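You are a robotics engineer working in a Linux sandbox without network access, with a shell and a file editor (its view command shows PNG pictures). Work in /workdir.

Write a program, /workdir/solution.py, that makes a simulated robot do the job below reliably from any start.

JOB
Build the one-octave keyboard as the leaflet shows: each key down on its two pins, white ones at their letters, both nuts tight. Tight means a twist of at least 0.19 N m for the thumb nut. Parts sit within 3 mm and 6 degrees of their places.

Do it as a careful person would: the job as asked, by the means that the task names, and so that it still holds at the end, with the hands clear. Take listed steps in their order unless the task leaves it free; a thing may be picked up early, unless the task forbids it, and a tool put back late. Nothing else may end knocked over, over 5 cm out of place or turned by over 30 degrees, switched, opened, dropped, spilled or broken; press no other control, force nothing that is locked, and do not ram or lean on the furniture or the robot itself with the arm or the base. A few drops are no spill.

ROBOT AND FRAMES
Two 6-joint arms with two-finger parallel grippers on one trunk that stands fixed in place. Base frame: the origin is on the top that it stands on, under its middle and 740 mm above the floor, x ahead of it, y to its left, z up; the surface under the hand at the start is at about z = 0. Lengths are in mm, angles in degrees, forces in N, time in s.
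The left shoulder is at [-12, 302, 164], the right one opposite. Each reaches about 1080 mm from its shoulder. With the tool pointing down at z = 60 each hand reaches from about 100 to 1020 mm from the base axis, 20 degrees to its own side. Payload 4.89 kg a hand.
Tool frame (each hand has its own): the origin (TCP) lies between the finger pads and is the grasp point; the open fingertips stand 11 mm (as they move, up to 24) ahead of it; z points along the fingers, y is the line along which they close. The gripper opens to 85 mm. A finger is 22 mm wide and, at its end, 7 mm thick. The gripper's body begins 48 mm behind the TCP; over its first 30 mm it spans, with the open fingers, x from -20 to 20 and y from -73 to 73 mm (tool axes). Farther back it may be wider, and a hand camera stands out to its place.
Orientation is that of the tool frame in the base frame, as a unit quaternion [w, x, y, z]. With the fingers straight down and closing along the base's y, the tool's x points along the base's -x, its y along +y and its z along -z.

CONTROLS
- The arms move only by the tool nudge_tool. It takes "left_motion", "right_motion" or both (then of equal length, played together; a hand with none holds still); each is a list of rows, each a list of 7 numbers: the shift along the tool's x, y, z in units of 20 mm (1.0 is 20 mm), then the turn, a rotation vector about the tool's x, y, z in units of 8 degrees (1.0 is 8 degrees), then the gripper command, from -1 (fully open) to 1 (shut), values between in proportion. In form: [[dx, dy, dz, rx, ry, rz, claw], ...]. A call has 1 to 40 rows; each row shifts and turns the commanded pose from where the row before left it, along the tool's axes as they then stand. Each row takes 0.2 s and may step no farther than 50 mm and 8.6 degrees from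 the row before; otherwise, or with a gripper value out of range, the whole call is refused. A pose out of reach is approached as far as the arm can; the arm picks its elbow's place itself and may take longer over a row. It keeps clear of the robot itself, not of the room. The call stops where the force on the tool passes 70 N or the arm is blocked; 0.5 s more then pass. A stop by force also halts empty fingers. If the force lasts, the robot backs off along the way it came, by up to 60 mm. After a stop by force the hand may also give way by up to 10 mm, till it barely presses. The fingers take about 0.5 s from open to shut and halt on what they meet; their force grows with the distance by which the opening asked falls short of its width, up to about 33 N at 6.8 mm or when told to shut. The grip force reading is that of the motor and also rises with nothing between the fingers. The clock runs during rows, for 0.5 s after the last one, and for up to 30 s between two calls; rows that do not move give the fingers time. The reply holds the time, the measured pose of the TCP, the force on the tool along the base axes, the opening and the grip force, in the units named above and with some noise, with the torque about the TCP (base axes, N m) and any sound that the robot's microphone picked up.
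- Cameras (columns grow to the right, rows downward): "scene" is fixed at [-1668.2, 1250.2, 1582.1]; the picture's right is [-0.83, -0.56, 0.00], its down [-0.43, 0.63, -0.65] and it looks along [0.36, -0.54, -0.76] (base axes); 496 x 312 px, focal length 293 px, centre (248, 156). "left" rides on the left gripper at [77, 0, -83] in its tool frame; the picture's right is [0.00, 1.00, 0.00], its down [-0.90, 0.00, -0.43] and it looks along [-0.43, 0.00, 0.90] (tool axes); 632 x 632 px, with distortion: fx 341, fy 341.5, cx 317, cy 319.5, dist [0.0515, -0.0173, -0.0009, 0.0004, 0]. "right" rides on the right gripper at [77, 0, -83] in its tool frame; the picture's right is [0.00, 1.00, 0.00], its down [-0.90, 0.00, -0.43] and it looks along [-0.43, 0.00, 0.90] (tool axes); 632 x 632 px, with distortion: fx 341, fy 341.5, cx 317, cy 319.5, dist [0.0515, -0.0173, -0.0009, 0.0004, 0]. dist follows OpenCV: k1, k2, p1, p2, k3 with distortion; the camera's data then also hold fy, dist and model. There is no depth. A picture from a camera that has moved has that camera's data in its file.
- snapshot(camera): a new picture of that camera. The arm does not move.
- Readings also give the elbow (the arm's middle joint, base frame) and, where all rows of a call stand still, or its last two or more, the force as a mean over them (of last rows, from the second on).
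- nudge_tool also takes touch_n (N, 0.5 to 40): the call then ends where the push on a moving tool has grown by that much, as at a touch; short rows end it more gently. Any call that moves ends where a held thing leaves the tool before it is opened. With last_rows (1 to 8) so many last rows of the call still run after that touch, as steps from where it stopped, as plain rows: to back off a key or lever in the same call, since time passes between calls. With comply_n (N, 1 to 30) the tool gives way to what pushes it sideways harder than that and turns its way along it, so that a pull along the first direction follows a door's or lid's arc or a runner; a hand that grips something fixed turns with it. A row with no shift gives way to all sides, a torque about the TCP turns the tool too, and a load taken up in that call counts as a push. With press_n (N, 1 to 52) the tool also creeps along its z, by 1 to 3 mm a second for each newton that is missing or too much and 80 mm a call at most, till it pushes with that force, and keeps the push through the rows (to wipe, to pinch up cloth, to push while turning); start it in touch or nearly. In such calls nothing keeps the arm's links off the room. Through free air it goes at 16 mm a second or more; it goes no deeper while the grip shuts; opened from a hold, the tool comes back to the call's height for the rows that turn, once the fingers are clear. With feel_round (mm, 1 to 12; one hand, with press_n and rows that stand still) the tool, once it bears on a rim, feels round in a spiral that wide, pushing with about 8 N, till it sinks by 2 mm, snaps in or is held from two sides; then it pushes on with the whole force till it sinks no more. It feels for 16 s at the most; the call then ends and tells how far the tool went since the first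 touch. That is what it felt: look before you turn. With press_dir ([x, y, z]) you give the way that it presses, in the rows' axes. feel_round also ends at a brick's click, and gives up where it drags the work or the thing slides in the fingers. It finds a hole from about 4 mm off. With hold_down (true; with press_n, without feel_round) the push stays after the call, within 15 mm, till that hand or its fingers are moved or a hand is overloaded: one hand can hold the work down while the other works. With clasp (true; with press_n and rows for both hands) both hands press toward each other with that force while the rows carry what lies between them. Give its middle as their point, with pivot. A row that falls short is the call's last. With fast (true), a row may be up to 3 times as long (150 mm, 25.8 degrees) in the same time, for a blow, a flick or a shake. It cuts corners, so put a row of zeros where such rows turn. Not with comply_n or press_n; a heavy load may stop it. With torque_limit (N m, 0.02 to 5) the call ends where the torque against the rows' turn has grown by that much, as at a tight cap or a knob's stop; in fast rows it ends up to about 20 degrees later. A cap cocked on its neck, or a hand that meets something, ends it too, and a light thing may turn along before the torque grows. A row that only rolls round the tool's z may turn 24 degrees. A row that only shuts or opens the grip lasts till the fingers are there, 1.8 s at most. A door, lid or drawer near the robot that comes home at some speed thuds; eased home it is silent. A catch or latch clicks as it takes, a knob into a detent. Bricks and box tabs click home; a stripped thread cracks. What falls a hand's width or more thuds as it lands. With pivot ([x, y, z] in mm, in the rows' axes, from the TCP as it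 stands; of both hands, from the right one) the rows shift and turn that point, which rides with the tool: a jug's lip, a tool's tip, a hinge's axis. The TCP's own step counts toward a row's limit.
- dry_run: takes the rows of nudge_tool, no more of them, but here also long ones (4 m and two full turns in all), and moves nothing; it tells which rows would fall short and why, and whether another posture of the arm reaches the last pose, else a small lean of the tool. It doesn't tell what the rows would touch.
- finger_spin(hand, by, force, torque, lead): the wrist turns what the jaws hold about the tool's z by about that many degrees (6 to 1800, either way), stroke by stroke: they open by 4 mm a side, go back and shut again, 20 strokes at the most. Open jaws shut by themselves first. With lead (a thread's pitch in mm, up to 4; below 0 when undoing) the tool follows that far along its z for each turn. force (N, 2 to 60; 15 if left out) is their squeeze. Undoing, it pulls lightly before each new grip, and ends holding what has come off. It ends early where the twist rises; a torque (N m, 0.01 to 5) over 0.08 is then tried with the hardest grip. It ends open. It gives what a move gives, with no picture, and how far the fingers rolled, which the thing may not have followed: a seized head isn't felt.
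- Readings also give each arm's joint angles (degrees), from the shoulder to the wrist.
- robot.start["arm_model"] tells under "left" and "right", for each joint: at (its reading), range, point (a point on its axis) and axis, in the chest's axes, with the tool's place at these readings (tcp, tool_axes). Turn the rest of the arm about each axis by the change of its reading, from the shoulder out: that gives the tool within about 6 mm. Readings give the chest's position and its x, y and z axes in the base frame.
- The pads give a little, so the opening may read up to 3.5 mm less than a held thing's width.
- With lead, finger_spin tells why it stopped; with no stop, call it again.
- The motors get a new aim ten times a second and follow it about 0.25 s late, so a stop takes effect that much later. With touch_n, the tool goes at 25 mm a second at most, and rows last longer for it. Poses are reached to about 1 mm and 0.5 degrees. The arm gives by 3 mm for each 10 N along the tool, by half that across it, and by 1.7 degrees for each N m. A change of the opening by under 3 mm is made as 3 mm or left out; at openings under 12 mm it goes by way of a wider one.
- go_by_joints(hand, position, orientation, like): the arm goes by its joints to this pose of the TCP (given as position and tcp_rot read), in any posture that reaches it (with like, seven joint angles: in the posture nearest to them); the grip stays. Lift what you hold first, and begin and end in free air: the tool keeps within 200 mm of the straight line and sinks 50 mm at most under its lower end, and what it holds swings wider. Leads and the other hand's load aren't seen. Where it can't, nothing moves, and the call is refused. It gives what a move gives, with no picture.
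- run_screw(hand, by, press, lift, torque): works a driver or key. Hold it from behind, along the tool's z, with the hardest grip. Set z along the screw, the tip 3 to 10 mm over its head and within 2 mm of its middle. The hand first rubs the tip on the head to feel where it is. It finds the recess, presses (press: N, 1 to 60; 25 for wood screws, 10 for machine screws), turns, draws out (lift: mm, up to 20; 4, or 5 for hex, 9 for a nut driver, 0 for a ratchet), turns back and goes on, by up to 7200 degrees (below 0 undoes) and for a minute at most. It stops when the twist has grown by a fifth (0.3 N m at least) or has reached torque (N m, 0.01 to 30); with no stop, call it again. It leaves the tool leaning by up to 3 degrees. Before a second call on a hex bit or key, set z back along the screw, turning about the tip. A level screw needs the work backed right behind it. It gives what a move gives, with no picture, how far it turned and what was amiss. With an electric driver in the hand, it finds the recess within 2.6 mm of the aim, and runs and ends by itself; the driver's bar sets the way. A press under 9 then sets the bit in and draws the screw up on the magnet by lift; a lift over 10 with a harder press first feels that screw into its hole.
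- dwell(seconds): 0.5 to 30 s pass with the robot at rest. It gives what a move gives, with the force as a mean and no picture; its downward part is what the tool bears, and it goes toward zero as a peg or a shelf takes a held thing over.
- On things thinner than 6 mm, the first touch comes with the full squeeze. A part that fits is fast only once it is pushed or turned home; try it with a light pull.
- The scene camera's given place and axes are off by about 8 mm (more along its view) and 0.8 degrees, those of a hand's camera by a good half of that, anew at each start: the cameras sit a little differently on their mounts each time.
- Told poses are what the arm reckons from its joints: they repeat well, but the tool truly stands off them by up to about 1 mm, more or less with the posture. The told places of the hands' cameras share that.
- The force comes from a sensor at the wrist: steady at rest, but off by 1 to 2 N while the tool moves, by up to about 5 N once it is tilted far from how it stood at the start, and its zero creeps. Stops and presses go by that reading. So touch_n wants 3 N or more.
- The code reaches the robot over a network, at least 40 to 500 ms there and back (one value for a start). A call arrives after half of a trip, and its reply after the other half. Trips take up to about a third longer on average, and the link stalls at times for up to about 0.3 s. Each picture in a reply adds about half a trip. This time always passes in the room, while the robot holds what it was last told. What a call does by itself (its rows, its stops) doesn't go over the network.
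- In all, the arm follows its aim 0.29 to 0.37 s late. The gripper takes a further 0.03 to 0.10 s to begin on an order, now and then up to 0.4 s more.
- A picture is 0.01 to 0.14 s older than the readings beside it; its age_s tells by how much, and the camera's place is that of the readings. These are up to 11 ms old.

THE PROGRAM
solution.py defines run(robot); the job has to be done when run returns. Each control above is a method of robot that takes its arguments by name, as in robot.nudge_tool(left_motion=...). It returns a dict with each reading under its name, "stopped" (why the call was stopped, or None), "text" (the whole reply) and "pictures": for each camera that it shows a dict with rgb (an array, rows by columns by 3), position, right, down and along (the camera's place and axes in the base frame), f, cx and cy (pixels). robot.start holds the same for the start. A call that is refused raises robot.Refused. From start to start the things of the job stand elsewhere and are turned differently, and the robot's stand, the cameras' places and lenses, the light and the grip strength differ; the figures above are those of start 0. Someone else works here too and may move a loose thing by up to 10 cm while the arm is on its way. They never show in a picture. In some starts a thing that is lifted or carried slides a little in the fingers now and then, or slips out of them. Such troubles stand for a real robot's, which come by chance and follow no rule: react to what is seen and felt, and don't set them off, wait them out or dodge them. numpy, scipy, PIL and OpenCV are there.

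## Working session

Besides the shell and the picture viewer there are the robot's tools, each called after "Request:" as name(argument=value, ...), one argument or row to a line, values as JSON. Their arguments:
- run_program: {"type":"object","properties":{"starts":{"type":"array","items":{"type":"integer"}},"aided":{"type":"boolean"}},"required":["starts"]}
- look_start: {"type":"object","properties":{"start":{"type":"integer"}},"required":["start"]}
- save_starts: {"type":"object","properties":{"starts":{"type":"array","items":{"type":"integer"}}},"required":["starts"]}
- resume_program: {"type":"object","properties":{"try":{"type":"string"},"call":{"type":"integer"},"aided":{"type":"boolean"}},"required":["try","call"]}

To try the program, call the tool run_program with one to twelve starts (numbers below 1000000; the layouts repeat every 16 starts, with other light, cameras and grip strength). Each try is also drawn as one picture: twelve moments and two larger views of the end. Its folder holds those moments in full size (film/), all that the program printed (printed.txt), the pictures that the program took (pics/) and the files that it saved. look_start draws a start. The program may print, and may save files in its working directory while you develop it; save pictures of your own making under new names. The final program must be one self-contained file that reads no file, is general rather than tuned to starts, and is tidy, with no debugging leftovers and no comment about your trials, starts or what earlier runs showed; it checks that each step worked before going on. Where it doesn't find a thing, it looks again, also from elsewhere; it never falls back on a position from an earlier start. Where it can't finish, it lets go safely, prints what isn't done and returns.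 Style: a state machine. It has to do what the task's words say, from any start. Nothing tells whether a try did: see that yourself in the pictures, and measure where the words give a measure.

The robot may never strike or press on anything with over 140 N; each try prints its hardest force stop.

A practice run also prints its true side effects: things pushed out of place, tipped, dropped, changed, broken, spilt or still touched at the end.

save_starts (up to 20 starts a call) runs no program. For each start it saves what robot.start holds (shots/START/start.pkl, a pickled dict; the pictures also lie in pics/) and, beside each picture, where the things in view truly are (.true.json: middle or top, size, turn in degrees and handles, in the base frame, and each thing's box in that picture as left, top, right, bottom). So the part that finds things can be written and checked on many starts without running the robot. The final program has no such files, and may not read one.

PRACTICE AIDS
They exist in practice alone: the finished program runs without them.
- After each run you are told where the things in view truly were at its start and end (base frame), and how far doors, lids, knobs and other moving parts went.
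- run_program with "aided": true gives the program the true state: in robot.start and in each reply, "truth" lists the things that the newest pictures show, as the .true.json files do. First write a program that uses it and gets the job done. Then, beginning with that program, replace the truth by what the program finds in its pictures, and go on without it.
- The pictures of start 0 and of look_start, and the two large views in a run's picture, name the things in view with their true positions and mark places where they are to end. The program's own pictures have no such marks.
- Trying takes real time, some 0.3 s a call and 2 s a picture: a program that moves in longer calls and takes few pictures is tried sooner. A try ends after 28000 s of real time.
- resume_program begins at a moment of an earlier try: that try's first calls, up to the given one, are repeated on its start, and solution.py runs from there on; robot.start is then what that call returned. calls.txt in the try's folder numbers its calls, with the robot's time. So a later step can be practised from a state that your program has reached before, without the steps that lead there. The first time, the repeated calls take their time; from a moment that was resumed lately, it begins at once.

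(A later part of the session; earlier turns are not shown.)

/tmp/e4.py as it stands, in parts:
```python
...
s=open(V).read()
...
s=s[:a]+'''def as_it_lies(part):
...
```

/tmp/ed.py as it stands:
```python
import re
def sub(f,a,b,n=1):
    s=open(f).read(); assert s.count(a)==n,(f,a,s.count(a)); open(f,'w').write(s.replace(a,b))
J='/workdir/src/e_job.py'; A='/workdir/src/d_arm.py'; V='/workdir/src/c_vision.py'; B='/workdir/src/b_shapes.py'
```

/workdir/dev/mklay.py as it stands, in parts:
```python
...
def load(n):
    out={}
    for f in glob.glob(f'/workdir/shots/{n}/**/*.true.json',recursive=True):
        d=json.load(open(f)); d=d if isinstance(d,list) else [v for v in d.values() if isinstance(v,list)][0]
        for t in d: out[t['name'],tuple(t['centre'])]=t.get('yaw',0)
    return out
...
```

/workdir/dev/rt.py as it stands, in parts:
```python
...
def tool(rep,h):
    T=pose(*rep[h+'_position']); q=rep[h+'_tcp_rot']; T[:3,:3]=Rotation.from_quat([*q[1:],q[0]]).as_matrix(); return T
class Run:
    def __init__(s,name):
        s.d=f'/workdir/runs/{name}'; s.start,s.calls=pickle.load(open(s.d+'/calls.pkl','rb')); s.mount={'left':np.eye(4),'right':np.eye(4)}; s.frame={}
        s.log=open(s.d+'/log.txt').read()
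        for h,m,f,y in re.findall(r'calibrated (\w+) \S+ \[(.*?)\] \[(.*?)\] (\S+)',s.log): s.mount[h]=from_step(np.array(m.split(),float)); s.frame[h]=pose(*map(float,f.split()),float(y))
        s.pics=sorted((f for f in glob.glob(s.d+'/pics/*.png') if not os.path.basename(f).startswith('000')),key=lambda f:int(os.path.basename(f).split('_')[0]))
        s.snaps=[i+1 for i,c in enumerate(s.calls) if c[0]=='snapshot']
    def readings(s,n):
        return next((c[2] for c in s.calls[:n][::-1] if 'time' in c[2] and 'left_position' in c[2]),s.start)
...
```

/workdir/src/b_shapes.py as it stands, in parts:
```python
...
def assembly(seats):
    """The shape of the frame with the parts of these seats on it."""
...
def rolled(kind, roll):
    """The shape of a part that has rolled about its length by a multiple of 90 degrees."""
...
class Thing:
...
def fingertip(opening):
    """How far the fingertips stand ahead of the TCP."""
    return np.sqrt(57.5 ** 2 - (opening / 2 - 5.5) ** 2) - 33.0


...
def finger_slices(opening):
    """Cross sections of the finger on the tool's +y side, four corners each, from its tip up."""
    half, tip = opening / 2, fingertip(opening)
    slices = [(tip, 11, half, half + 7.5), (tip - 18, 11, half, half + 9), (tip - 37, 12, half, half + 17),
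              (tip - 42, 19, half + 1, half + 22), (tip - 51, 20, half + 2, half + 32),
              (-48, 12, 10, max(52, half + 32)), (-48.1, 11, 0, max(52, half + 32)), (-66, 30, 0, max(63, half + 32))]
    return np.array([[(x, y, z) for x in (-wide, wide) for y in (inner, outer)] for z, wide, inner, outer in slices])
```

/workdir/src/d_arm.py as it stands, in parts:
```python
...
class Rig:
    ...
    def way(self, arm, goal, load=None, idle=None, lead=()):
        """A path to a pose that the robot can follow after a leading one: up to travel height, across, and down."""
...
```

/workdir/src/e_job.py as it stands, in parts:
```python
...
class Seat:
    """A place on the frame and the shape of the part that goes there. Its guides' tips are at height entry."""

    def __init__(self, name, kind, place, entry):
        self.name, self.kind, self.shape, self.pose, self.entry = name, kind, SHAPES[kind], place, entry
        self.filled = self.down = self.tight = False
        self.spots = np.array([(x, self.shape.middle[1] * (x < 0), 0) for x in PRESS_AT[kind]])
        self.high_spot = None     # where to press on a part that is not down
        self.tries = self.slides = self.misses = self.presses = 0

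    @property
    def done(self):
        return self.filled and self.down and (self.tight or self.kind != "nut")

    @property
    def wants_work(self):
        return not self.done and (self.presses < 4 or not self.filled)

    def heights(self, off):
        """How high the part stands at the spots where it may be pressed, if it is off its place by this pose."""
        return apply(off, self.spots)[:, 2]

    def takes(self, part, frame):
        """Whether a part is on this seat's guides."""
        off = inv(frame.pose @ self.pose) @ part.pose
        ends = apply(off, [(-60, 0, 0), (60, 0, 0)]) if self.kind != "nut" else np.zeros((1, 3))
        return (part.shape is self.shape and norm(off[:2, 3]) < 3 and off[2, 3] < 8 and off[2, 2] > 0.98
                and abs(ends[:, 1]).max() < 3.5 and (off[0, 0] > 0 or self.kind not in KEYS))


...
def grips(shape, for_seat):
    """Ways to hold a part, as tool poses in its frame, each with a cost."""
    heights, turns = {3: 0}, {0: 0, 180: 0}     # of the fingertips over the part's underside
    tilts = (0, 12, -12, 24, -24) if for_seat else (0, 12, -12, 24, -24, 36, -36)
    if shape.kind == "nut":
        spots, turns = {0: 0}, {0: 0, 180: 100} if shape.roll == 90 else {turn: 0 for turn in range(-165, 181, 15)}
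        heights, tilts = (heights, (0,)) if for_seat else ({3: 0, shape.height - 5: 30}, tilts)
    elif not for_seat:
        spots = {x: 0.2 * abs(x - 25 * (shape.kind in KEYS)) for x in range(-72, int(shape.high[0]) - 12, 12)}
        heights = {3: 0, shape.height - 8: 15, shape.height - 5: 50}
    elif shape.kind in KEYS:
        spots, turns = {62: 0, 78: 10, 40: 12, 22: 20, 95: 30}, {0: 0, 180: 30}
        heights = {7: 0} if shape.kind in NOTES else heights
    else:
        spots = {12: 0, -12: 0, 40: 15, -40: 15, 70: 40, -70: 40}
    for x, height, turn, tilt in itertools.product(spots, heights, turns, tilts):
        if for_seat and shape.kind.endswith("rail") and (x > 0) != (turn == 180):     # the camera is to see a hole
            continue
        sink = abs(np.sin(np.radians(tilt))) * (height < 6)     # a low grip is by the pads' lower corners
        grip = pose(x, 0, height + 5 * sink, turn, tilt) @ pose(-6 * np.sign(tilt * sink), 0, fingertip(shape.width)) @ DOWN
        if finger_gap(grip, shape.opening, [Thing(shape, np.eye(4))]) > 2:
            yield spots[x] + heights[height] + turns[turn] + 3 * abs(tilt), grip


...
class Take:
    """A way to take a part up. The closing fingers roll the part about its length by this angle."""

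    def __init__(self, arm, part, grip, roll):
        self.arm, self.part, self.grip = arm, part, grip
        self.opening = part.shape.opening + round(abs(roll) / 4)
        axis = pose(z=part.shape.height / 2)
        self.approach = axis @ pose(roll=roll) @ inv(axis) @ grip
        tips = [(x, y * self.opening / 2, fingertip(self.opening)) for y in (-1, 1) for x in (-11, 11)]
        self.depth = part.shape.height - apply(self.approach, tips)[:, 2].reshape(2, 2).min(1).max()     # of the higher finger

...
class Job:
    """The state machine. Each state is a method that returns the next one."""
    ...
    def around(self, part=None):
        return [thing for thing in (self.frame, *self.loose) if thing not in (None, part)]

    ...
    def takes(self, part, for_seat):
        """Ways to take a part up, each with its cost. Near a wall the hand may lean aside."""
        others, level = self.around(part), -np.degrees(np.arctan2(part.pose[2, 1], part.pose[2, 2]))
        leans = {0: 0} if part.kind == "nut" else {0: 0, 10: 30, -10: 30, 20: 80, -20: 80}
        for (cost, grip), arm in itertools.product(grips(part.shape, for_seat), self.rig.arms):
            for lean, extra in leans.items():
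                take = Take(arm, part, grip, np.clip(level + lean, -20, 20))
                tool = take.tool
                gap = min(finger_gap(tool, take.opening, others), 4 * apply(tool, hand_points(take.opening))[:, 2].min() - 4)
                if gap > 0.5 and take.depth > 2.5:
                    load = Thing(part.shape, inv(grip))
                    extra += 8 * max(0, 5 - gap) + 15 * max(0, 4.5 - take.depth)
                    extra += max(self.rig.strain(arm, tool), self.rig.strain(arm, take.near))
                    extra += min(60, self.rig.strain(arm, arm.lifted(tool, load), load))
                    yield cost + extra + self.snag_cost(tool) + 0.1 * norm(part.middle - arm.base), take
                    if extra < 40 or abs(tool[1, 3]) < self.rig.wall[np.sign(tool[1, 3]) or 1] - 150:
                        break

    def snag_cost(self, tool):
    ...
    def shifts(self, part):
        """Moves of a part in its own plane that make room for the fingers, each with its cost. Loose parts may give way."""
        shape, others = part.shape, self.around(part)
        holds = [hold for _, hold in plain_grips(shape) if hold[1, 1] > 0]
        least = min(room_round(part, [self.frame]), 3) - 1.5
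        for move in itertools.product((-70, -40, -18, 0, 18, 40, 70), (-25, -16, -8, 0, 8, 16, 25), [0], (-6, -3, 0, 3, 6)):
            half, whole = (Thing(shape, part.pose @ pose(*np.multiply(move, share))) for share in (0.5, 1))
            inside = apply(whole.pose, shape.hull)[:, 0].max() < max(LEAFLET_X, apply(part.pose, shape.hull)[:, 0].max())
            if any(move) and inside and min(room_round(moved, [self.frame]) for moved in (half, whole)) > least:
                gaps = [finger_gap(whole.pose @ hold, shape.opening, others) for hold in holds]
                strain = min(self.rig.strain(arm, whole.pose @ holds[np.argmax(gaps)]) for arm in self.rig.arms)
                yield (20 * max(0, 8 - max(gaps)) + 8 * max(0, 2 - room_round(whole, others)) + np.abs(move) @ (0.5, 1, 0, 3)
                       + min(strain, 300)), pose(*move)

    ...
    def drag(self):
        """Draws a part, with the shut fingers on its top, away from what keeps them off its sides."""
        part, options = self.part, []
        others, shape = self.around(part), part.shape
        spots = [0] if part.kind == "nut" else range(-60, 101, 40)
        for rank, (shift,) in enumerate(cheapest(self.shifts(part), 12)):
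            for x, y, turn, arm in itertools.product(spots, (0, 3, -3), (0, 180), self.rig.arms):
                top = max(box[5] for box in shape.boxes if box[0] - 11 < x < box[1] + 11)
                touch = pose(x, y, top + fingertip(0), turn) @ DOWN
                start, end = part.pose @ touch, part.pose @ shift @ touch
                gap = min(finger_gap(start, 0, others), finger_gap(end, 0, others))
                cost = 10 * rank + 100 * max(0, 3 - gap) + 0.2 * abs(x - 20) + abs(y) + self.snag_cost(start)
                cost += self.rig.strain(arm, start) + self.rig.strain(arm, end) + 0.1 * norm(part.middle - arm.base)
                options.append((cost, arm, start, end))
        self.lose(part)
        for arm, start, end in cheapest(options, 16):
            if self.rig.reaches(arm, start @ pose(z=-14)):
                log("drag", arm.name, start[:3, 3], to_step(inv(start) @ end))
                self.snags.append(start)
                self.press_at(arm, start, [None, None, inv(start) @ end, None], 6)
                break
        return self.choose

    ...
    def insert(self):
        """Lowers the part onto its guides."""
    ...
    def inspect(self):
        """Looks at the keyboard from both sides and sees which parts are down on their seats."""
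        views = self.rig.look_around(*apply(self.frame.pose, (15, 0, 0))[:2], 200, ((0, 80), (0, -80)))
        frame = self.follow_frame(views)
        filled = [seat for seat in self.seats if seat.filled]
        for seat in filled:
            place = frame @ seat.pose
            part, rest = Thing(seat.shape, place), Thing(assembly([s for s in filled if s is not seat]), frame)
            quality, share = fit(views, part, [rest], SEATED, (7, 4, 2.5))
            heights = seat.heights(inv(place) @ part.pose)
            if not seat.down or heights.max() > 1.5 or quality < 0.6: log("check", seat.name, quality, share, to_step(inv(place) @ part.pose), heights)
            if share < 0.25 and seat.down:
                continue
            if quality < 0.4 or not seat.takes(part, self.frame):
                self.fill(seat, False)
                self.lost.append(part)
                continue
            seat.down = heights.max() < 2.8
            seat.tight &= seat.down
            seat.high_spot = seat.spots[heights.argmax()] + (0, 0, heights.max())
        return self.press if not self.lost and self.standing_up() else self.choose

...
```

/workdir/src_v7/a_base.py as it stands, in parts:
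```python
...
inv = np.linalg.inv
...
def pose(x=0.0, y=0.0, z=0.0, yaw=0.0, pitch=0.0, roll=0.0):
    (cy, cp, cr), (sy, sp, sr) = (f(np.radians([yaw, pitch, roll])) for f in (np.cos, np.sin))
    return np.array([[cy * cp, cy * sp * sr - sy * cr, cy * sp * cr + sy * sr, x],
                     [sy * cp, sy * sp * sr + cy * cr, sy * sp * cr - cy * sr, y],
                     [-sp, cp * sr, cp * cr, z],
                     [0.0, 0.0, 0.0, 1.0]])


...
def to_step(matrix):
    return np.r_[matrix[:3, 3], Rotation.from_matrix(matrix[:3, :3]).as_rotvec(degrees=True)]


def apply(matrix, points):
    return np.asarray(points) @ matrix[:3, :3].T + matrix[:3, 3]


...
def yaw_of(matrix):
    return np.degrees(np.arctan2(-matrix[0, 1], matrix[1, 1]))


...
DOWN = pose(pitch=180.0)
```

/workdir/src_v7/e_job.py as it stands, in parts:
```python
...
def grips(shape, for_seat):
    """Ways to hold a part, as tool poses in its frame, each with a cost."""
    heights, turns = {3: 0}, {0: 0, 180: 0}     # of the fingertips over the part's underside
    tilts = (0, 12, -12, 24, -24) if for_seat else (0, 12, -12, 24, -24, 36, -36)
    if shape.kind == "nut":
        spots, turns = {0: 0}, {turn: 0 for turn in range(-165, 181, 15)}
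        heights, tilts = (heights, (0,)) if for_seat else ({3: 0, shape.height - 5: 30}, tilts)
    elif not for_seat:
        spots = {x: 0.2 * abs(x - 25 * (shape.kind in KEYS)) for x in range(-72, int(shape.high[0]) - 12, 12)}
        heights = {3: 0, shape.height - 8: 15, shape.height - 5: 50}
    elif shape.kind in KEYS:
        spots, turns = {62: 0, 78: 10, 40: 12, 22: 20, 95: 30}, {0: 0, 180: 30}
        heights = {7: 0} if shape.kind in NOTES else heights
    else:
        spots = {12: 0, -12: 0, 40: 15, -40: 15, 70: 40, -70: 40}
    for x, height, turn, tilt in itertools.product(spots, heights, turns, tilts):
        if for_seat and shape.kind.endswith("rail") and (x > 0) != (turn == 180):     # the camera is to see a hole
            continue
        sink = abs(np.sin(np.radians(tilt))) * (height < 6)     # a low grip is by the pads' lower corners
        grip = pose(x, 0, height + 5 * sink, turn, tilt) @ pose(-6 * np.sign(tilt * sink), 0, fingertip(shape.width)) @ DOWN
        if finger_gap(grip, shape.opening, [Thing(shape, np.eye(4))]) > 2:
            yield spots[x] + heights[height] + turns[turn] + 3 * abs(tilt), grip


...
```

View /workdir/v/s1.png

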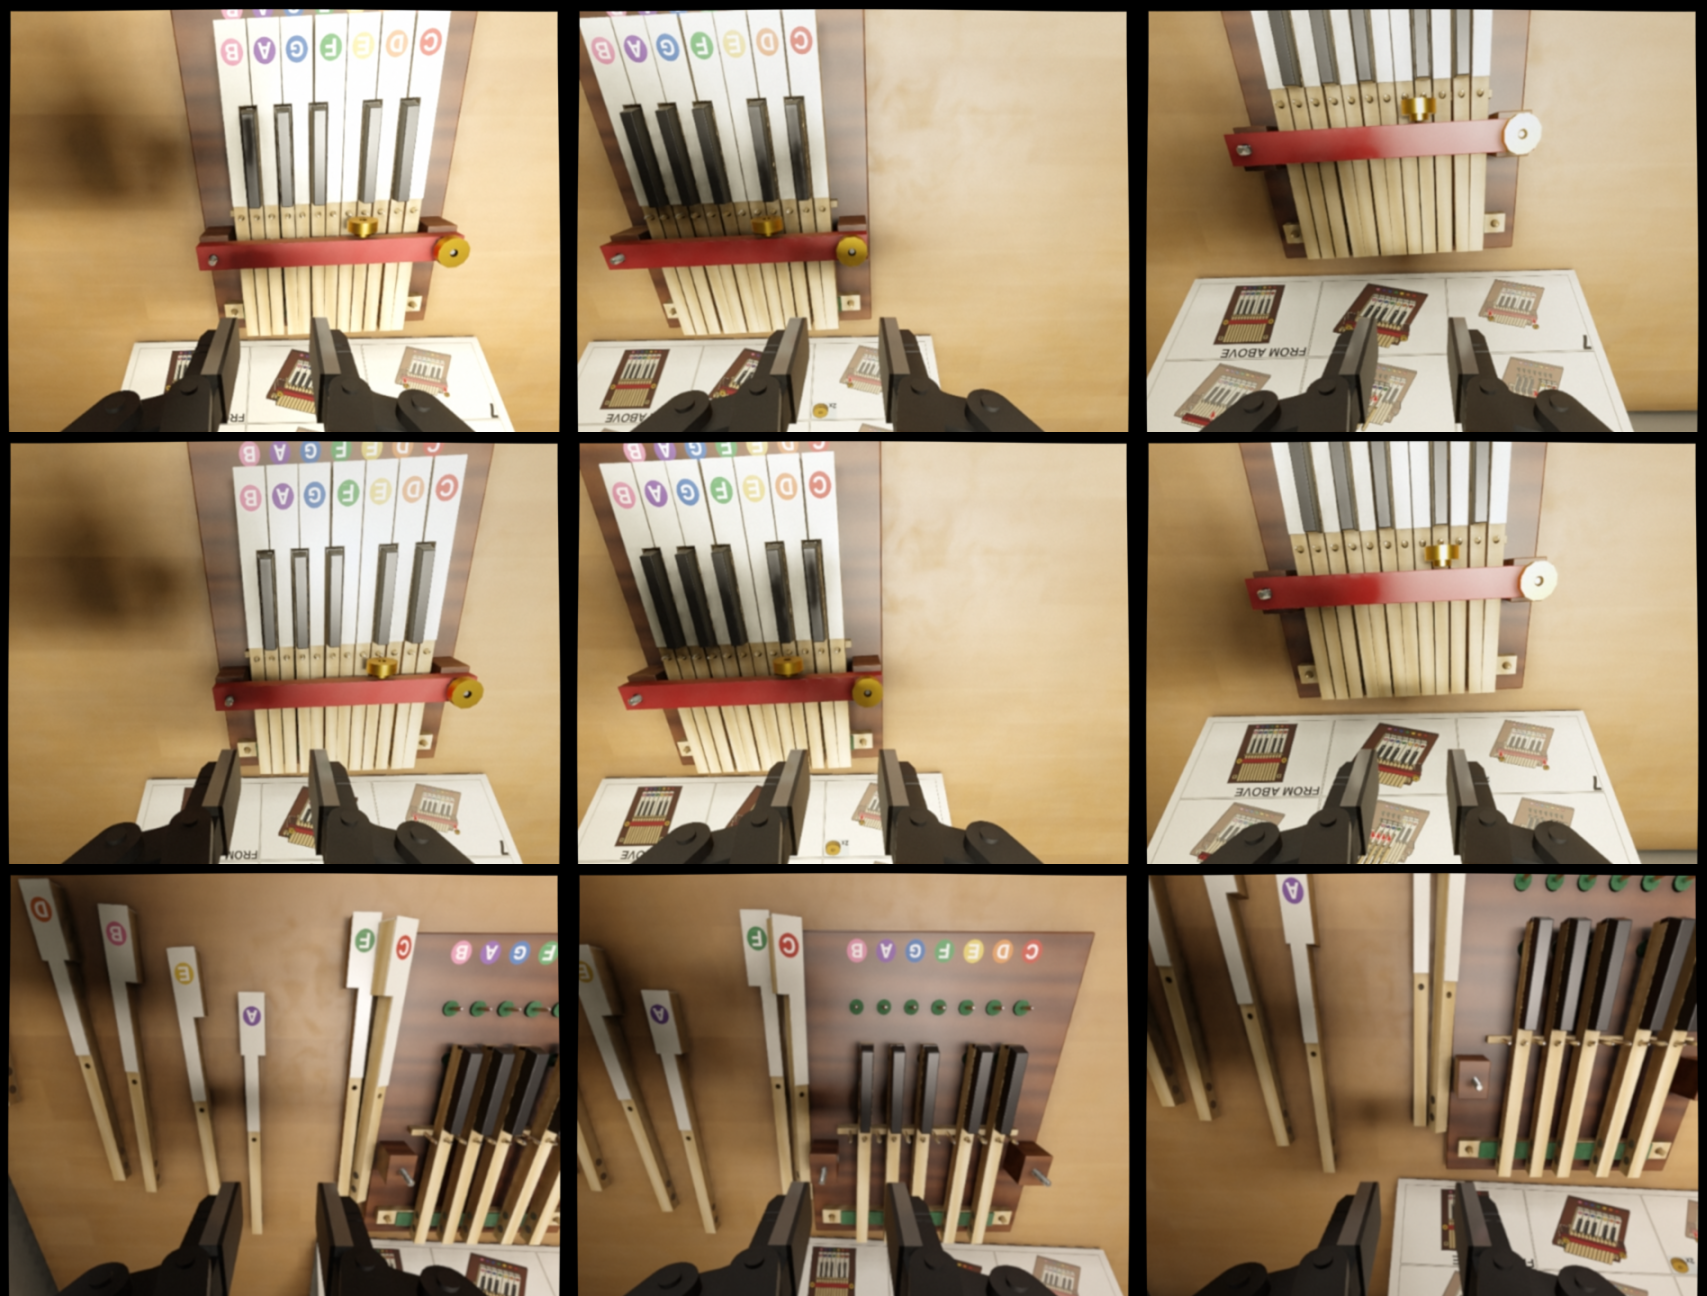

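```bash
cd /workdir; cat > /tmp/e3.py <<'E'
exec(open('/tmp/ed.py').read())
sub(B,'''    slices = [(tip, 11, half, half + 7.5), (tip - 18, 11, half, half + 9), (tip - 37, 12, half, half + 17),
              (tip - 42, 19, half + 1, half + 22), (tip - 51, 20, half + 2, half + 32),
''','''    slices = [(tip, 11, half, half + 7.5), (tip - 6, 11, half, half + 11.5), (tip - 18, 11, half, half + 12),
              (tip - 37, 12, half, half + 17), (tip - 42, 19, half + 1, half + 22), (tip - 51, 20, half + 2, half + 32),
''')
sub(J,'''    def __init__(self, arm, part, grip, roll):
        self.arm, self.part, self.grip = arm, part, grip
        self.opening = part.shape.opening + round(abs(roll) / 4)
''','''    def __init__(self, arm, part, grip, roll, narrower):
        self.arm, self.part, self.grip = arm, part, grip
        self.opening = part.shape.opening + round(abs(roll) / 4) - narrower
''')
sub(J,'''        """Ways to take a part up, each with its cost. Near a wall the hand may lean aside."""''','''        """Ways to take a part up, each with its cost. Where room is short, the fingers open less or the hand leans aside."""''')
sub(J,'''        leans = {0: 0} if part.kind == "nut" else {0: 0, 10: 30, -10: 30, 20: 80, -20: 80}
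''','''        styles = [(0, 0, 0), (0, 4, 20)]     # lean, narrowing, cost
        styles += [(10, 0, 30), (-10, 0, 30), (20, 0, 80), (-20, 0, 80)] * (part.kind != "nut")
''')
sub(J,'''            for lean, extra in leans.items():
                take = Take(arm, part, grip, np.clip(level + lean, -20, 20))''','''            for lean, narrower, extra in styles:
                take = Take(arm, part, grip, np.clip(level + lean, -20, 20), narrower)''')
sub(J,'''                    if extra < 40 or abs(tool[1, 3]) < self.rig.wall[np.sign(tool[1, 3]) or 1] - 150:
                        break
''','''                    if extra < 25 or (narrower and abs(tool[1, 3]) < self.rig.wall[np.sign(tool[1, 3]) or 1] - 150):
                        break
''')
sub(J,'''8 * max(0, 5 - gap) + 15''','''14 * max(0, 3.5 - gap) + 15''')
# level drags
sub(J,'''        """Moves of a part in its own plane that make room for the fingers, each with its cost. Loose parts may give way."""
        shape, others = part.shape, self.around(part)
''','''        """Level moves of a part that make room for the fingers, each with its cost. Loose parts may give way."""
        shape, others, level = part.shape, self.around(part), part.level
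''')
sub(J,'''            half, whole = (Thing(shape, part.pose @ pose(*np.multiply(move, share))) for share in (0.5, 1))''','''            half, whole = (Thing(shape, level @ pose(*np.multiply(move, share)) @ inv(level) @ part.pose) for share in (0.5, 1))''')
sub(J,'''yield (20 * max(0, 8 - max(gaps))''','''yield (20 * max(0, 6 - max(gaps))''')
sub(B,'''    @property
    def astray(self):''','''    @property
    def level(self):
        """Its pose without its tilt."""
        return pose(*self.pose[:3, 3], yaw_of(self.pose))

    @property
    def astray(self):''')
sub(J,'''                top = max(box[5] for box in shape.boxes if box[0] - 11 < x < box[1] + 11)
                touch = pose(x, y, top + fingertip(0), turn) @ DOWN
                start, end = part.pose @ touch, part.pose @ shift @ touch
''','''                tops = [(x + dx, side, box[5]) for box in shape.boxes for dx in (-11, 0, 11) for side in box[2:4] if box[0] < x + dx < box[1]]
                tops = apply(inv(part.level) @ part.pose, tops)
                top = tops[tops[:, 2] > tops[:, 2].max() - 1].mean(0)
                touch = pose(*top + (0, y, fingertip(0)), turn) @ DOWN
                start, end = part.level @ touch, part.level @ shift @ touch
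''')
sub(J,'''        spots, turns = {0: 0}, {0: 0, 180: 100} if shape.roll == 90 else {turn: 0 for turn in range(-165, 181, 15)}
        heights, tilts = (heights, (0,)) if for_seat else ({3: 0, shape.height - 5: 30}, tilts)
''','''        spots, turns = {0: 0}, {turn: 0 for turn in range(-165, 181, 15)}
        heights, tilts = (heights, (0,)) if for_seat else ({3: 0, shape.height - 5: 30}, tilts)
        if shape.roll == 90:
            spots, turns = {0: 0, 4: 30, -4: 30, 8: 60, -8: 60}, {0: 0, 180: 100}
''')
sub(J,'''        for seat in filled:
            place = frame @ seat.pose
''','''        for seat in filled:
            if seat.kind == "stop rail" and seat.down and filled[-1].kind == "nut":     # the nuts show its height
                continue
            place = frame @ seat.pose
''')
E
python3 /tmp/e3.py; cat > dev/t40.py <<'E'
import sys; sys.path.insert(0,'/workdir/dev')
from rt import *
import rt
def state(name,n):
    r=Run(name); s=pickle.load(open(r.d+'/states.pkl','rb'))[n]
    class R: start={**r.start,**r.readings(n)}
    job=Job(R); job.loose=[Thing(rolled(k,ro),np.array(p)) for k,ro,p in s['loose']]; job.rig.wall=s['wall']; job.berths=[np.array(b) for b in s['berths']]
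    for seat,v in zip(job.seats,s['seats']): seat.filled,seat.down,seat.tight=v
    job.frame=Thing(assembly([t for t in job.seats if t.filled]),np.array(s['frame'])); return job
if __name__=='__main__':
  for name,n,kind in (('022_start403',1120,'nut'),('022_start403',302,'E'),('022_start404',230,'C'),('022_start404',356,'C'),('021_start311',374,'D')):
    job=state(name,n); D=next(p for p in job.loose if p.kind==kind); t=time.time()
    print(name,n,[(round(c),to_step(k.grip@DOWN),k.opening,round(to_step(k.approach @ inv(k.grip))[3])) for c,k in sorted(job.takes(D,False),key=lambda o:o[0])[:3]],time.time()-t); t=time.time()
    job.part=D; job.rig.reaches=lambda *a:True; rt.log=print; job.press_at=lambda *a:None; job.drag(); print(time.time()-t)
E
python3 dev/t40.py
```

```text
022_start403 1120 [(197, array([ 1.  ,  0.  , 31.54,  0.  , 12.  ,  0.  ]), 40, 8), (204, array([ 1.  ,  0.  , 31.54,  0.  , 12.  ,  0.  ]), 36, 8), (221, array([ 1.  ,  0.  , 31.54,  0.  , 12.  ,  0.  ]), 40, 8)] 1.1019883155822754
drag right [ 371.84 -161.02   95.35] [-0.18  0.07  0.   -0.    0.   -6.  ]
1.5597400665283203
022_start403 302 [(141, array([-60.78,   0.  ,  29.24,   0.  ,  12.  ,   0.  ]), 18, 0), (141, array([-60.78,   0.  ,  29.24,  18.82,  -0.  , 179.01]), 18, 0), (148, array([-66.91,   0.  ,  31.96,   0.  ,  12.  ,   0.  ]), 18, 0)] 12.486458778381348
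drag right [ 356.6  -461.91   40.24] [  0.11 -18.09   0.     0.    -0.     6.  ]
7.877564191818237
022_start404 230 [] 15.124016523361206
drag right [ 353.37 -223.89   48.4 ] [ 18.11 -14.92   0.    -0.     0.    -3.  ]
8.094096422195435
022_start404 356 [(125, array([108.78,   0.  ,  29.24,   0.  , -12.  ,   0.  ]), 18, 0), (153, array([108.78,  -0.  ,  29.24, -18.82,   0.  , 179.01]), 18, 0), (161, array([108.78,   0.  ,  29.24,   0.  , -12.  ,   0.  ]), 18, 0)] 12.533797264099121
drag right [ 330.66 -231.37   42.24] [-18.03   1.33   0.     0.     0.     3.  ]
5.956352472305298
021_start311 374 [] 6.220647573471069
drag right [ 349.71 -715.99   40.24] [-40.   0.   0.  -0.   0.   0.]
5.05906343460083
```

```bash
cd /workdir; ls; ls dev; wc -l src/*.py; cat dev/build.sh; cat dev/hook.py
```

```text
dev
log.txt
pics
runs
shots
solution.py
src
src_v1
src_v2
src_v3
src_v4
src_v5
src_v6
src_v7
start0
v
ba1.pkl
ba1.py
base.py
brief.py
build.sh
cal0.pk
cal1.pk
cal2.pk
cal3.pk
cal5.pk
cal6.pk
cal7.pk
cal8.pkl
cal9.pk
ds.py
e1.py
e2.py
e3.py
e4.py
e5.py
geo.py
hook.py
layouts.pkl
m1.py
m2.py
m3.py
m4.py
m5.py
mklay.py
mkres.py
mock.py
o.txt
o1.txt
o2.txt
rt.py
show.py
t1.py
t10.py
t11.py
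t12.py
t13.py
t14.py
t15.py
t16.py
t17.py
t18.py
t19.py
t2.py
t20.py
t21.py
t22.py
t23.py
t24.py
t25.py
t26.py
t27.py
t28.py
t29.py
t3.py
t30.py
t31.py
t32.py
t33.py
t34.py
t35.py
t36.py
t37.py
t38.py
t39.py
t4.py
t40.py
t5.py
t6.py
t7.py
t8.py
t9.py
vt.py
x1.py
x_data.py
x_dry.py
x_inject.py
x_look.py
x_nokeys.py
   55 src/a_base.py
  265 src/b_shapes.py
  443 src/c_vision.py
  369 src/d_arm.py
  718 src/e_job.py
 1850 total
cd /workdir; cat src/[a-e]_*.py dev/hook.py $1 > solution.py; python3 -m pyflakes solution.py 2>/dev/null | head


# ---- development hook
import pickle as _pickle, time as _time
np.set_printoptions(suppress=True, linewidth=200, precision=2)
_calls = []
PATIENCE = 2100
_out = open("log.txt", "w")


def log(*a):
    print(len(_calls), *[round(float(x), 2) if isinstance(x, (float, np.floating)) else x for x in a], file=_out, flush=True)


_states = {}
_RESUME = None


def save_state(job):
    _states[len(_calls)] = dict(frame=job.frame.pose.tolist(), loose=[_dump(p) for p in job.loose], lost=[_dump(p) for p in job.lost], berths=[b.tolist() for b in job.berths], wall={k: float(v) for k, v in job.rig.wall.items()},
                                mounts=[a.mount.tolist() for a in job.rig.arms], seats=[(s.filled, bool(s.down), s.tight) for s in job.seats], model=job.rig.robot.start["arm_model"])
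    _pickle.dump(_states, open("states.pkl", "wb"))


_seeks = []


def _dump(t):
    return (t.kind, t.shape.roll, t.pose.tolist())


def save_seek(job, kind, views):
    _seeks.append(dict(call=len(_calls), kind=kind, frame=job.frame.pose.tolist(), filled=[s.filled for s in job.seats], seat=job.seats.index(job.seat), loose=[_dump(p) for p in job.loose]))
    _pickle.dump(_seeks, open("seeks.pkl", "wb"))


def dev_drop(job): pass
def dev_bias(seat): return 0
def dev_look(arm): pass
def dev_rolls(r): return r
def dev_seeks(): return 9


def resumed(job):
    s = _RESUME
    if s:
        job.loose, job.lost = ([Thing(rolled(k, r), np.array(p)) for k, r, p in s[n]] for n in ("loose", "lost")); job.rig.wall = s.get("wall", job.rig.wall); job.rig.make_room(job.loose); job.berths = [np.array(b) for b in s["berths"]] if "berths" in s else [pose(s["frame"][0][3] - 15, y) for y in np.arange(*s["span"], 12.0)]
        for a, m in zip(job.rig.arms, s["mounts"]): a.mount[:] = m
        for seat, v in zip(job.seats, s["seats"]): seat.filled, seat.down, seat.tight = v
        job.frame = Thing(assembly([t for t in job.seats if t.filled]), np.array(s["frame"]))
        return job.choose


class _Spy:
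    def __init__(self, robot):
        self._r = robot; self.start = robot.start; self.Refused = robot.Refused
        if _RESUME: self.start = {"arm_model": _RESUME["model"], **_RESUME["readings"], **robot.start}

    def __getattr__(self, name):
        def call(**kw):
            r = getattr(self._r, name)(**kw)
            _calls.append((name, kw, {k: ({c: {a: b for a, b in p.items() if a != "rgb"} for c, p in v.items()} if k == "pictures" else v) for k, v in r.items()}))
            return r
        return call


_run = run


def run(robot):
    t = _time.process_time()
    import os; log(os.getcwd())
    try:
        _run(_Spy(robot))
    except BaseException:
        import traceback; log(traceback.format_exc()); print("CRASH", traceback.format_exc()[-300:])
    finally:
        log("cpu", _time.process_time() - t)
        _pickle.dump(({k: v for k, v in robot.start.items() if k != "pictures"}, _calls), open("calls.pkl", "wb"))
```

```bash
cd /workdir; cat src/a_base.py src/b_shapes.py
```

```text
"""Builds the one-octave keyboard in the leaflet's order.

Lengths are in mm, angles in degrees, poses are 4 x 4 matrices in the base frame.
Parts are found by fitting the edges of their shapes to the hand cameras' pictures.
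"""
import itertools
from contextlib import suppress
from functools import lru_cache

import cv2
import numpy as np
from scipy.spatial.transform import Rotation

# ---------------------------------------------------------------- poses

inv = np.linalg.inv
norm = np.linalg.norm


def pose(x=0.0, y=0.0, z=0.0, yaw=0.0, pitch=0.0, roll=0.0):
    (cy, cp, cr), (sy, sp, sr) = (f(np.radians([yaw, pitch, roll])) for f in (np.cos, np.sin))
    return np.array([[cy * cp, cy * sp * sr - sy * cr, cy * sp * cr + sy * sr, x],
                     [sy * cp, sy * sp * sr + cy * cr, sy * sp * cr - cy * sr, y],
                     [-sp, cp * sr, cp * cr, z],
                     [0.0, 0.0, 0.0, 1.0]])


def from_step(step):
    """The pose for six numbers: a shift and a rotation vector."""
    result = pose(*step[:3])
    result[:3, :3] = cv2.Rodrigues(np.radians(np.asarray(step[3:], float)))[0]
    return result


def to_step(matrix):
    return np.r_[matrix[:3, 3], Rotation.from_matrix(matrix[:3, :3]).as_rotvec(degrees=True)]


def apply(matrix, points):
    return np.asarray(points) @ matrix[:3, :3].T + matrix[:3, 3]


def wrap(angle):
    return (angle + 180.0) % 360.0 - 180.0


def yaw_of(matrix):
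    return np.degrees(np.arctan2(-matrix[0, 1], matrix[1, 1]))


def apart(a, b):
    return norm(a[:3, 3] - b[:3, 3])


DOWN = pose(pitch=180.0)

# ---------------------------------------------------------------- shapes
# A shape's x runs along its length (a key's toward its tail), its origin lies on its underside.
# An edge's tone weighs the logarithms of red, green and blue so that its inside comes out higher.

ANY, PALE, WHITER = (0, 0, 0), (0, 0, 1), (-1, 0, 1)
GREEN, RED, BRASS, DARK = (-1, 1, 0), (1, -1, 0), (0, 1, -1), (-1, 0, 0)


def edge_point(x, y, z, outward, tone, foot=None, flare=0.0):
    """A point on an edge of a level face: its place, the foot of the wall under it, two normals and its tone."""
    foot = (x + flare * outward[0], y + flare * outward[1], z if foot is None else foot)
    return (x, y, z), foot, (*outward, 0), (0, 0, 1), tone


def line(start, end, z, *look):
    """Edge points with the inside on their left."""
    length = norm(np.subtract(end, start))
    dx, dy = np.subtract(end, start) / length
    return np.array([edge_point(x, y, z, (dy, -dx), *look) for x, y in np.linspace(start, end, 2 + max(4, int(length / 5)))[1:-1]])


def ring(x, y, z, radius, *look):
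    angles = np.linspace(0, 2 * np.pi, max(12, int(2 * radius)), endpoint=False)
    return np.array([edge_point(x + radius * c, y + radius * s, z, (c, s), *look) for c, s in zip(np.cos(angles), np.sin(angles))])


def sides(x0, x1, y0, y1, *look):
    return [line((x0, y0), (x1, y0), *look), line((x1, y1), (x0, y1), *look)]


def ends(x0, x1, y0, y1, *look):
    return [line((x0, y1), (x0, y0), *look), line((x1, y0), (x1, y1), *look)]


def outline(*args):
    return sides(*args) + ends(*args)


def placed_edges(edges, place):
    return [np.hstack([apply(place, edge[:, :2]), edge[:, 2:4] @ place[:3, :3].T, edge[:, 4:]]) for edge in edges]


def placed_boxes(boxes, place):
    """Boxes after a move that turns them by right angles."""
    corners = apply(place, boxes.reshape(-1, 3, 2).transpose(0, 2, 1))
    return np.sort(corners, axis=1).transpose(0, 2, 1).reshape(-1, 6)


def box_gaps(boxes, points):
    """The distances of points from some boxes, below zero inside them."""
    beyond = np.maximum(boxes[:, ::2] - points[:, None], points[:, None] - boxes[:, 1::2])
    return (norm(beyond.clip(0), axis=2) + beyond.max(2).clip(max=0)).min(1)


class Shape:
    """Boxes (x0, x1, y0, y1, z0, z1) that fill a thing, the edges that it shows, and the dark spots on its top."""

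    def __init__(self, kind, boxes, edges, spots=(), width=0.0, height=0.0, tones=(), marks=()):
        self.kind, self.boxes, self.edges, self.spots = kind, np.array(boxes, float), edges, np.array(spots, float)
        self.width, self.height = width, height     # where the fingers take it
        self.tones, self.marks = tones, marks     # of its boxes; round marks (roll, middle, radius) on all its faces
        self.opening = round(width + (13 if kind == "nut" else 9))
        self.roll, self.turn = 0, np.eye(4)     # how it lies, and the move from upright to that
        self.points, self.feet, self.outward, self.face, self.tone = np.vstack(edges).transpose(1, 0, 2)
        self.edge = np.repeat(np.arange(len(edges)), [len(edge) for edge in edges])
        self.crosswise = abs(self.outward[:, 0]) > 0.6
        self.low, self.high = self.boxes[:, ::2].min(0), self.boxes[:, 1::2].max(0)
        self.middle = (self.low + self.high) / 2
        self.hull = np.array([(x, y, z) for x0, x1, y0, y1, z0, z1 in self.boxes
                              for x in np.linspace(x0, x1, 2 + int((x1 - x0) / 25))
                              for y in (y0, y1) for z in (z0, z1)])


NOTES = tuple("CDEFGAB")
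KEYS = (*NOTES, "sharp")
HEAD_Y = {note: (3 - i) * 23.5 for i, note in enumerate(NOTES)}
TAIL_Y = dict(zip(NOTES, (75.2, 47.0, 18.8, 5.04, -21.82, -48.68, -75.54)))
SHARP_Y = (61.1, 32.9, -8.39, -35.25, -62.11)
DISC_HUE = dict(zip(NOTES, (0, 27, 52, 140, 215, 275, 330)))
DISC_X, WHITE_PIN_X, SHARP_PIN_X, STUD_X, STUD_Y, PEG_X = -118.0, -110.0, -68.0, 30.0, 100.0, 105.0
PRESS_AT = {**{note: (-115, 95) for note in NOTES}, "sharp": (-60, 95),
            "felt rail": (-75, 75), "stop rail": (-75, 75), "nut": (0,)}
BOARD_Z, KEY_Z, PIN_Z, POST_Z, STUD_Z, PEG_Z, RAIL_Z = 16.0, 30.0, 56.0, 52.0, 77.0, 36.0, 66.0
LEAFLET_X = 500.0     # the leaflet leans away from here


def key_tail(half):
    return sides(0, 125, -half, half, 16, PALE) + [line((125, -half), (125, half), 16, PALE), ring(0, 0, 16, 2.35, DARK)]


def key_marks(half, front_hole):
    """A key's holes and the lead weights in its tail."""
    return ([(0, (0, 0, 16), 2.35), (180, (0, 0, 0), 2.35), (180, (*front_hole, 0), 2.35)]
            + [(roll, (x, y, 8), 4.4) for x in (92.5, 110.5) for roll, y in ((90, half), (270, -half))])


def white_key(note):
    half, head = 6.45 if note in "CDE" else 6.1, HEAD_Y[note] - TAIL_Y[note]
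    right, left = head - 11.15, head + 11.15
    return Shape(
        note, [(-85, 125, -half, half, 0, 16), (-137, -85, right, left, 0, 16),
               (-85, -10, -half, half, 16, 18), (-137, -85, right, left, 16, 18)],
        sides(-137, -85, right, left, 18, PALE) + sides(-85, -10, -half, half, 18, PALE) + key_tail(half)
        + [line((-10, -half), (-10, half), 18, WHITER), line((-137, left), (-137, right), 18, PALE)],
        [(0, 0, 16)], 2 * half, 16, (ANY, ANY, WHITER, WHITER), key_marks(half, (WHITE_PIN_X, head)))


def sharp_key():
    return Shape(
        "sharp", [(-82, 125, -5.85, 5.85, 0, 16), (-79, -10, -4.8, 4.8, 16, 28.7)],
        sides(-79, -10, -4.6, 4.6, 28.7, DARK, 16, 0.9) + key_tail(5.85)
        + [line((-10, -4.3), (-10, 4.3), 28.7, DARK, 16), line((-78.7, 4.3), (-78.7, -4.3), 28.7, ANY)],
        [(0, 0, 16)], 11.7, 16, (ANY, DARK), key_marks(5.85, (SHARP_PIN_X, 0)))


def any_key():
    """A key of which only the tail has been seen."""
    return Shape("key", [(-83, 125, -6.1, 6.1, 0, 16)], key_tail(6.1), [(0, 0, 16)])


def felt_rail():
    return Shape(
        "felt rail", [(-106, 106, -9, 9, 0, 11), (-86, 86, -9, 9, 11, 14)],
        outline(-86, 86, -8.85, 8.85, 13.5, GREEN) + ends(-106, 106, -9, 9, 11, PALE)
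        + [ring(x, 0, 11, 3.6, DARK) for x in (-96, 96)],
        [(96, 0, 11)], 18.0, 14, (ANY, GREEN), [(roll, (x, 0, z), 3.6) for x in (-96, 96) for roll, z in ((0, 11), (180, 0))])


def stop_rail():
    return Shape(
        "stop rail", [(-114, 114, -11, 11, 0, 14)],
        outline(-114, 114, -11, 11, 14, RED, 0) + [ring(x, 0, 14, 3.65, DARK) for x in (-100, 100)],
        [(100, 0, 14)], 22.0, 14, (RED,), [(roll, (x, 0, z), 3.65) for x in (-100, 100) for roll, z in ((0, 14), (180, 0))])


def thumb_nut(roll=0):
    """A disc on a collar, or on its back with the collar up."""
    top = 8 if roll else 13
    shape = Shape("nut", [(-12, 12, -12, 12, 0, top), (-4.5, 4.5, -4.5, 4.5, 0, 13)],
                  [ring(0, 0, top, 12.7, ANY), ring(0, 0, 13, 3.1, DARK)], [(0, 0, 13)], 25.1, top)
    shape.roll = roll
    return shape


def nut_on_rim():
    """A nut with its axis along x and its collar toward -x."""
    def arc(x, radius, ys):
        return np.array([edge_point(x, y, 12.5 + rise, (np.sign(x), 0), BRASS, 12.5 - rise)
                         for y in ys for rise in [np.sqrt(radius ** 2 - y ** 2)]])

    edges = [arc(4, 12.5, np.linspace(-10, 10, 9)), arc(-4, 12.5, (-10.5, -9, 9, 10.5)), arc(-9, 6.5, (-4, -2, 2, 4))]
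    shape = Shape("nut", [(-4, 4, -12, 12, 9, 16), (-4, 4, -5, 5, 1, 24), (-9, -4, -4.5, 4.5, 8, 17)],
                  edges + sides(-4, 4, -12.4, 12.4, 16, BRASS, 9), (), 25.1, 13)
    shape.roll = 90
    return shape


def key_frame():
    pins = [(WHITE_PIN_X, y) for y in HEAD_Y.values()] + [(SHARP_PIN_X, y) for y in SHARP_Y]
    boxes = [(-164.3, 134, -117.3, 117.3, 0, BOARD_Z), (-2.6, 2.6, -87.6, 87.6, BOARD_Z, KEY_Z),
             (-1.8, 1.8, -78, 78, KEY_Z, PIN_Z)] + [(x - 1.8, x + 1.8, y - 1.8, y + 1.8, 20, 38) for x, y in pins]
    edges = outline(*boxes[0][:4], BOARD_Z, ANY, 0) + outline(*boxes[1][:4], KEY_Z, PALE, BOARD_Z)
    edges += [ring(-151, y, BOARD_Z, 8, ANY) for y in HEAD_Y.values()]
    edges += [ring(x, y, 19.6, 6.05, GREEN, BOARD_Z) for x, y in pins]
    for side in (-1, 1):
        post = (14.1, 45.9, *sorted((88.3 * side, 114 * side)))
        edges += outline(*post, POST_Z, ANY)
        boxes += [(*post, BOARD_Z, POST_Z),
                  (STUD_X - 3, STUD_X + 3, STUD_Y * side - 3, STUD_Y * side + 3, POST_Z, STUD_Z),
                  (PEG_X - 3, PEG_X + 3, 96 * side - 3, 96 * side + 3, BOARD_Z, PEG_Z)]
    return Shape("frame", boxes, edges, [(*pins[i], 20) for i in (1, 5, 9)])


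SHAPES = {shape.kind: shape for shape in (*map(white_key, NOTES), any_key(), sharp_key(), felt_rail(), stop_rail(),
                                          thumb_nut(), key_frame())}


def assembly(seats):
    """The shape of the frame with the parts of these seats on it."""
    boxes, edges = list(SHAPES["frame"].boxes), list(SHAPES["frame"].edges)
    for seat in seats:
        boxes += list(placed_boxes(seat.shape.boxes, seat.pose))
        edges += placed_edges(seat.shape.edges, seat.pose)
    return Shape("frame", boxes, edges)


@lru_cache(maxsize=None)
def all_round(kind):
    """The shape of a key or rail with the edges of all four of its long faces."""
    shape, edges = SHAPES[kind], []
    for roll in (0, 90, 180, 270):
        turn = pose(roll=roll)
        boxes = placed_boxes(shape.boxes, turn)
        face = [ring(*apply(turn, middle), radius, DARK) for at, middle, radius in shape.marks if at == roll]
        for (x0, x1, y0, y1, bottom, top), tone in zip(boxes, shape.tones):
            alike = boxes[[other == tone for other in shape.tones]]
            for edge in outline(x0, x1, y0, y1, top, tone, bottom if tone == RED else top):
                step = edge[:, 2] - (0, 0, 0.5)
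                shown = (box_gaps(alike, edge[:, 0] + step) > 0) & (box_gaps(boxes, edge[:, 0] - step) > 0)
                face += [edge[shown]] if shown.any() else []
        edges += placed_edges(face, inv(turn))
    return Shape(kind, shape.boxes, edges)


@lru_cache(maxsize=None)
def rolled(kind, roll):
    """The shape of a part that has rolled about its length by a multiple of 90 degrees."""
    upright = SHAPES[kind]
    if roll == 0:
        return upright
    if kind == "nut":
        return nut_on_rim() if roll == 90 else thumb_nut(roll)
    width, height = (upright.width, upright.height)[::1 if roll == 180 else -1]
    turn = pose(z=height / 2, roll=roll) @ pose(z=-upright.height / 2)
    shape = Shape(kind, placed_boxes(upright.boxes, turn), placed_edges(all_round(kind).edges, turn), (), width, height)
    shape.roll, shape.turn = roll, turn
    return shape


class Thing:
    def __init__(self, shape, place, aloft=False):
        self.shape, self.pose = shape, place
        self.aloft = aloft     # off the table, so that what lies behind it may be paler than it

    @property
    def kind(self):
        return self.shape.kind

    @property
    def middle(self):
        return apply(self.pose, self.shape.middle)

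    @property
    def core(self):
        """A point deep inside it."""
        return apply(self.pose, self.shape.boxes[0].reshape(3, 2).mean(1))

    @property
    def level(self):
        """Its pose without its tilt."""
        return pose(*self.pose[:3, 3], yaw_of(self.pose))

    @property
    def astray(self):
        """Whether it lies otherwise than upright on the table."""
        return self.shape.roll != 0 or self.pose[2, 3] > 0.5 or self.pose[2, 2] < 0.9999

    def gaps(self, points):
        return box_gaps(self.shape.boxes, apply(inv(self.pose), points))


def fingertip(opening):
    """How far the fingertips stand ahead of the TCP."""
    return np.sqrt(57.5 ** 2 - (opening / 2 - 5.5) ** 2) - 33.0


@lru_cache(maxsize=None)
def finger_slices(opening):
    """Cross sections of the finger on the tool's +y side, four corners each, from its tip up."""
    half, tip = opening / 2, fingertip(opening)
    slices = [(tip, 11, half, half + 7.5), (tip - 6, 11, half, half + 11.5), (tip - 18, 11, half, half + 12),
              (tip - 37, 12, half, half + 17), (tip - 42, 19, half + 1, half + 22), (tip - 51, 20, half + 2, half + 32),
              (-48, 12, 10, max(52, half + 32)), (-48.1, 11, 0, max(52, half + 32)), (-66, 30, 0, max(63, half + 32))]
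    return np.array([[(x, y, z) for x in (-wide, wide) for y in (inner, outer)] for z, wide, inner, outer in slices])
```

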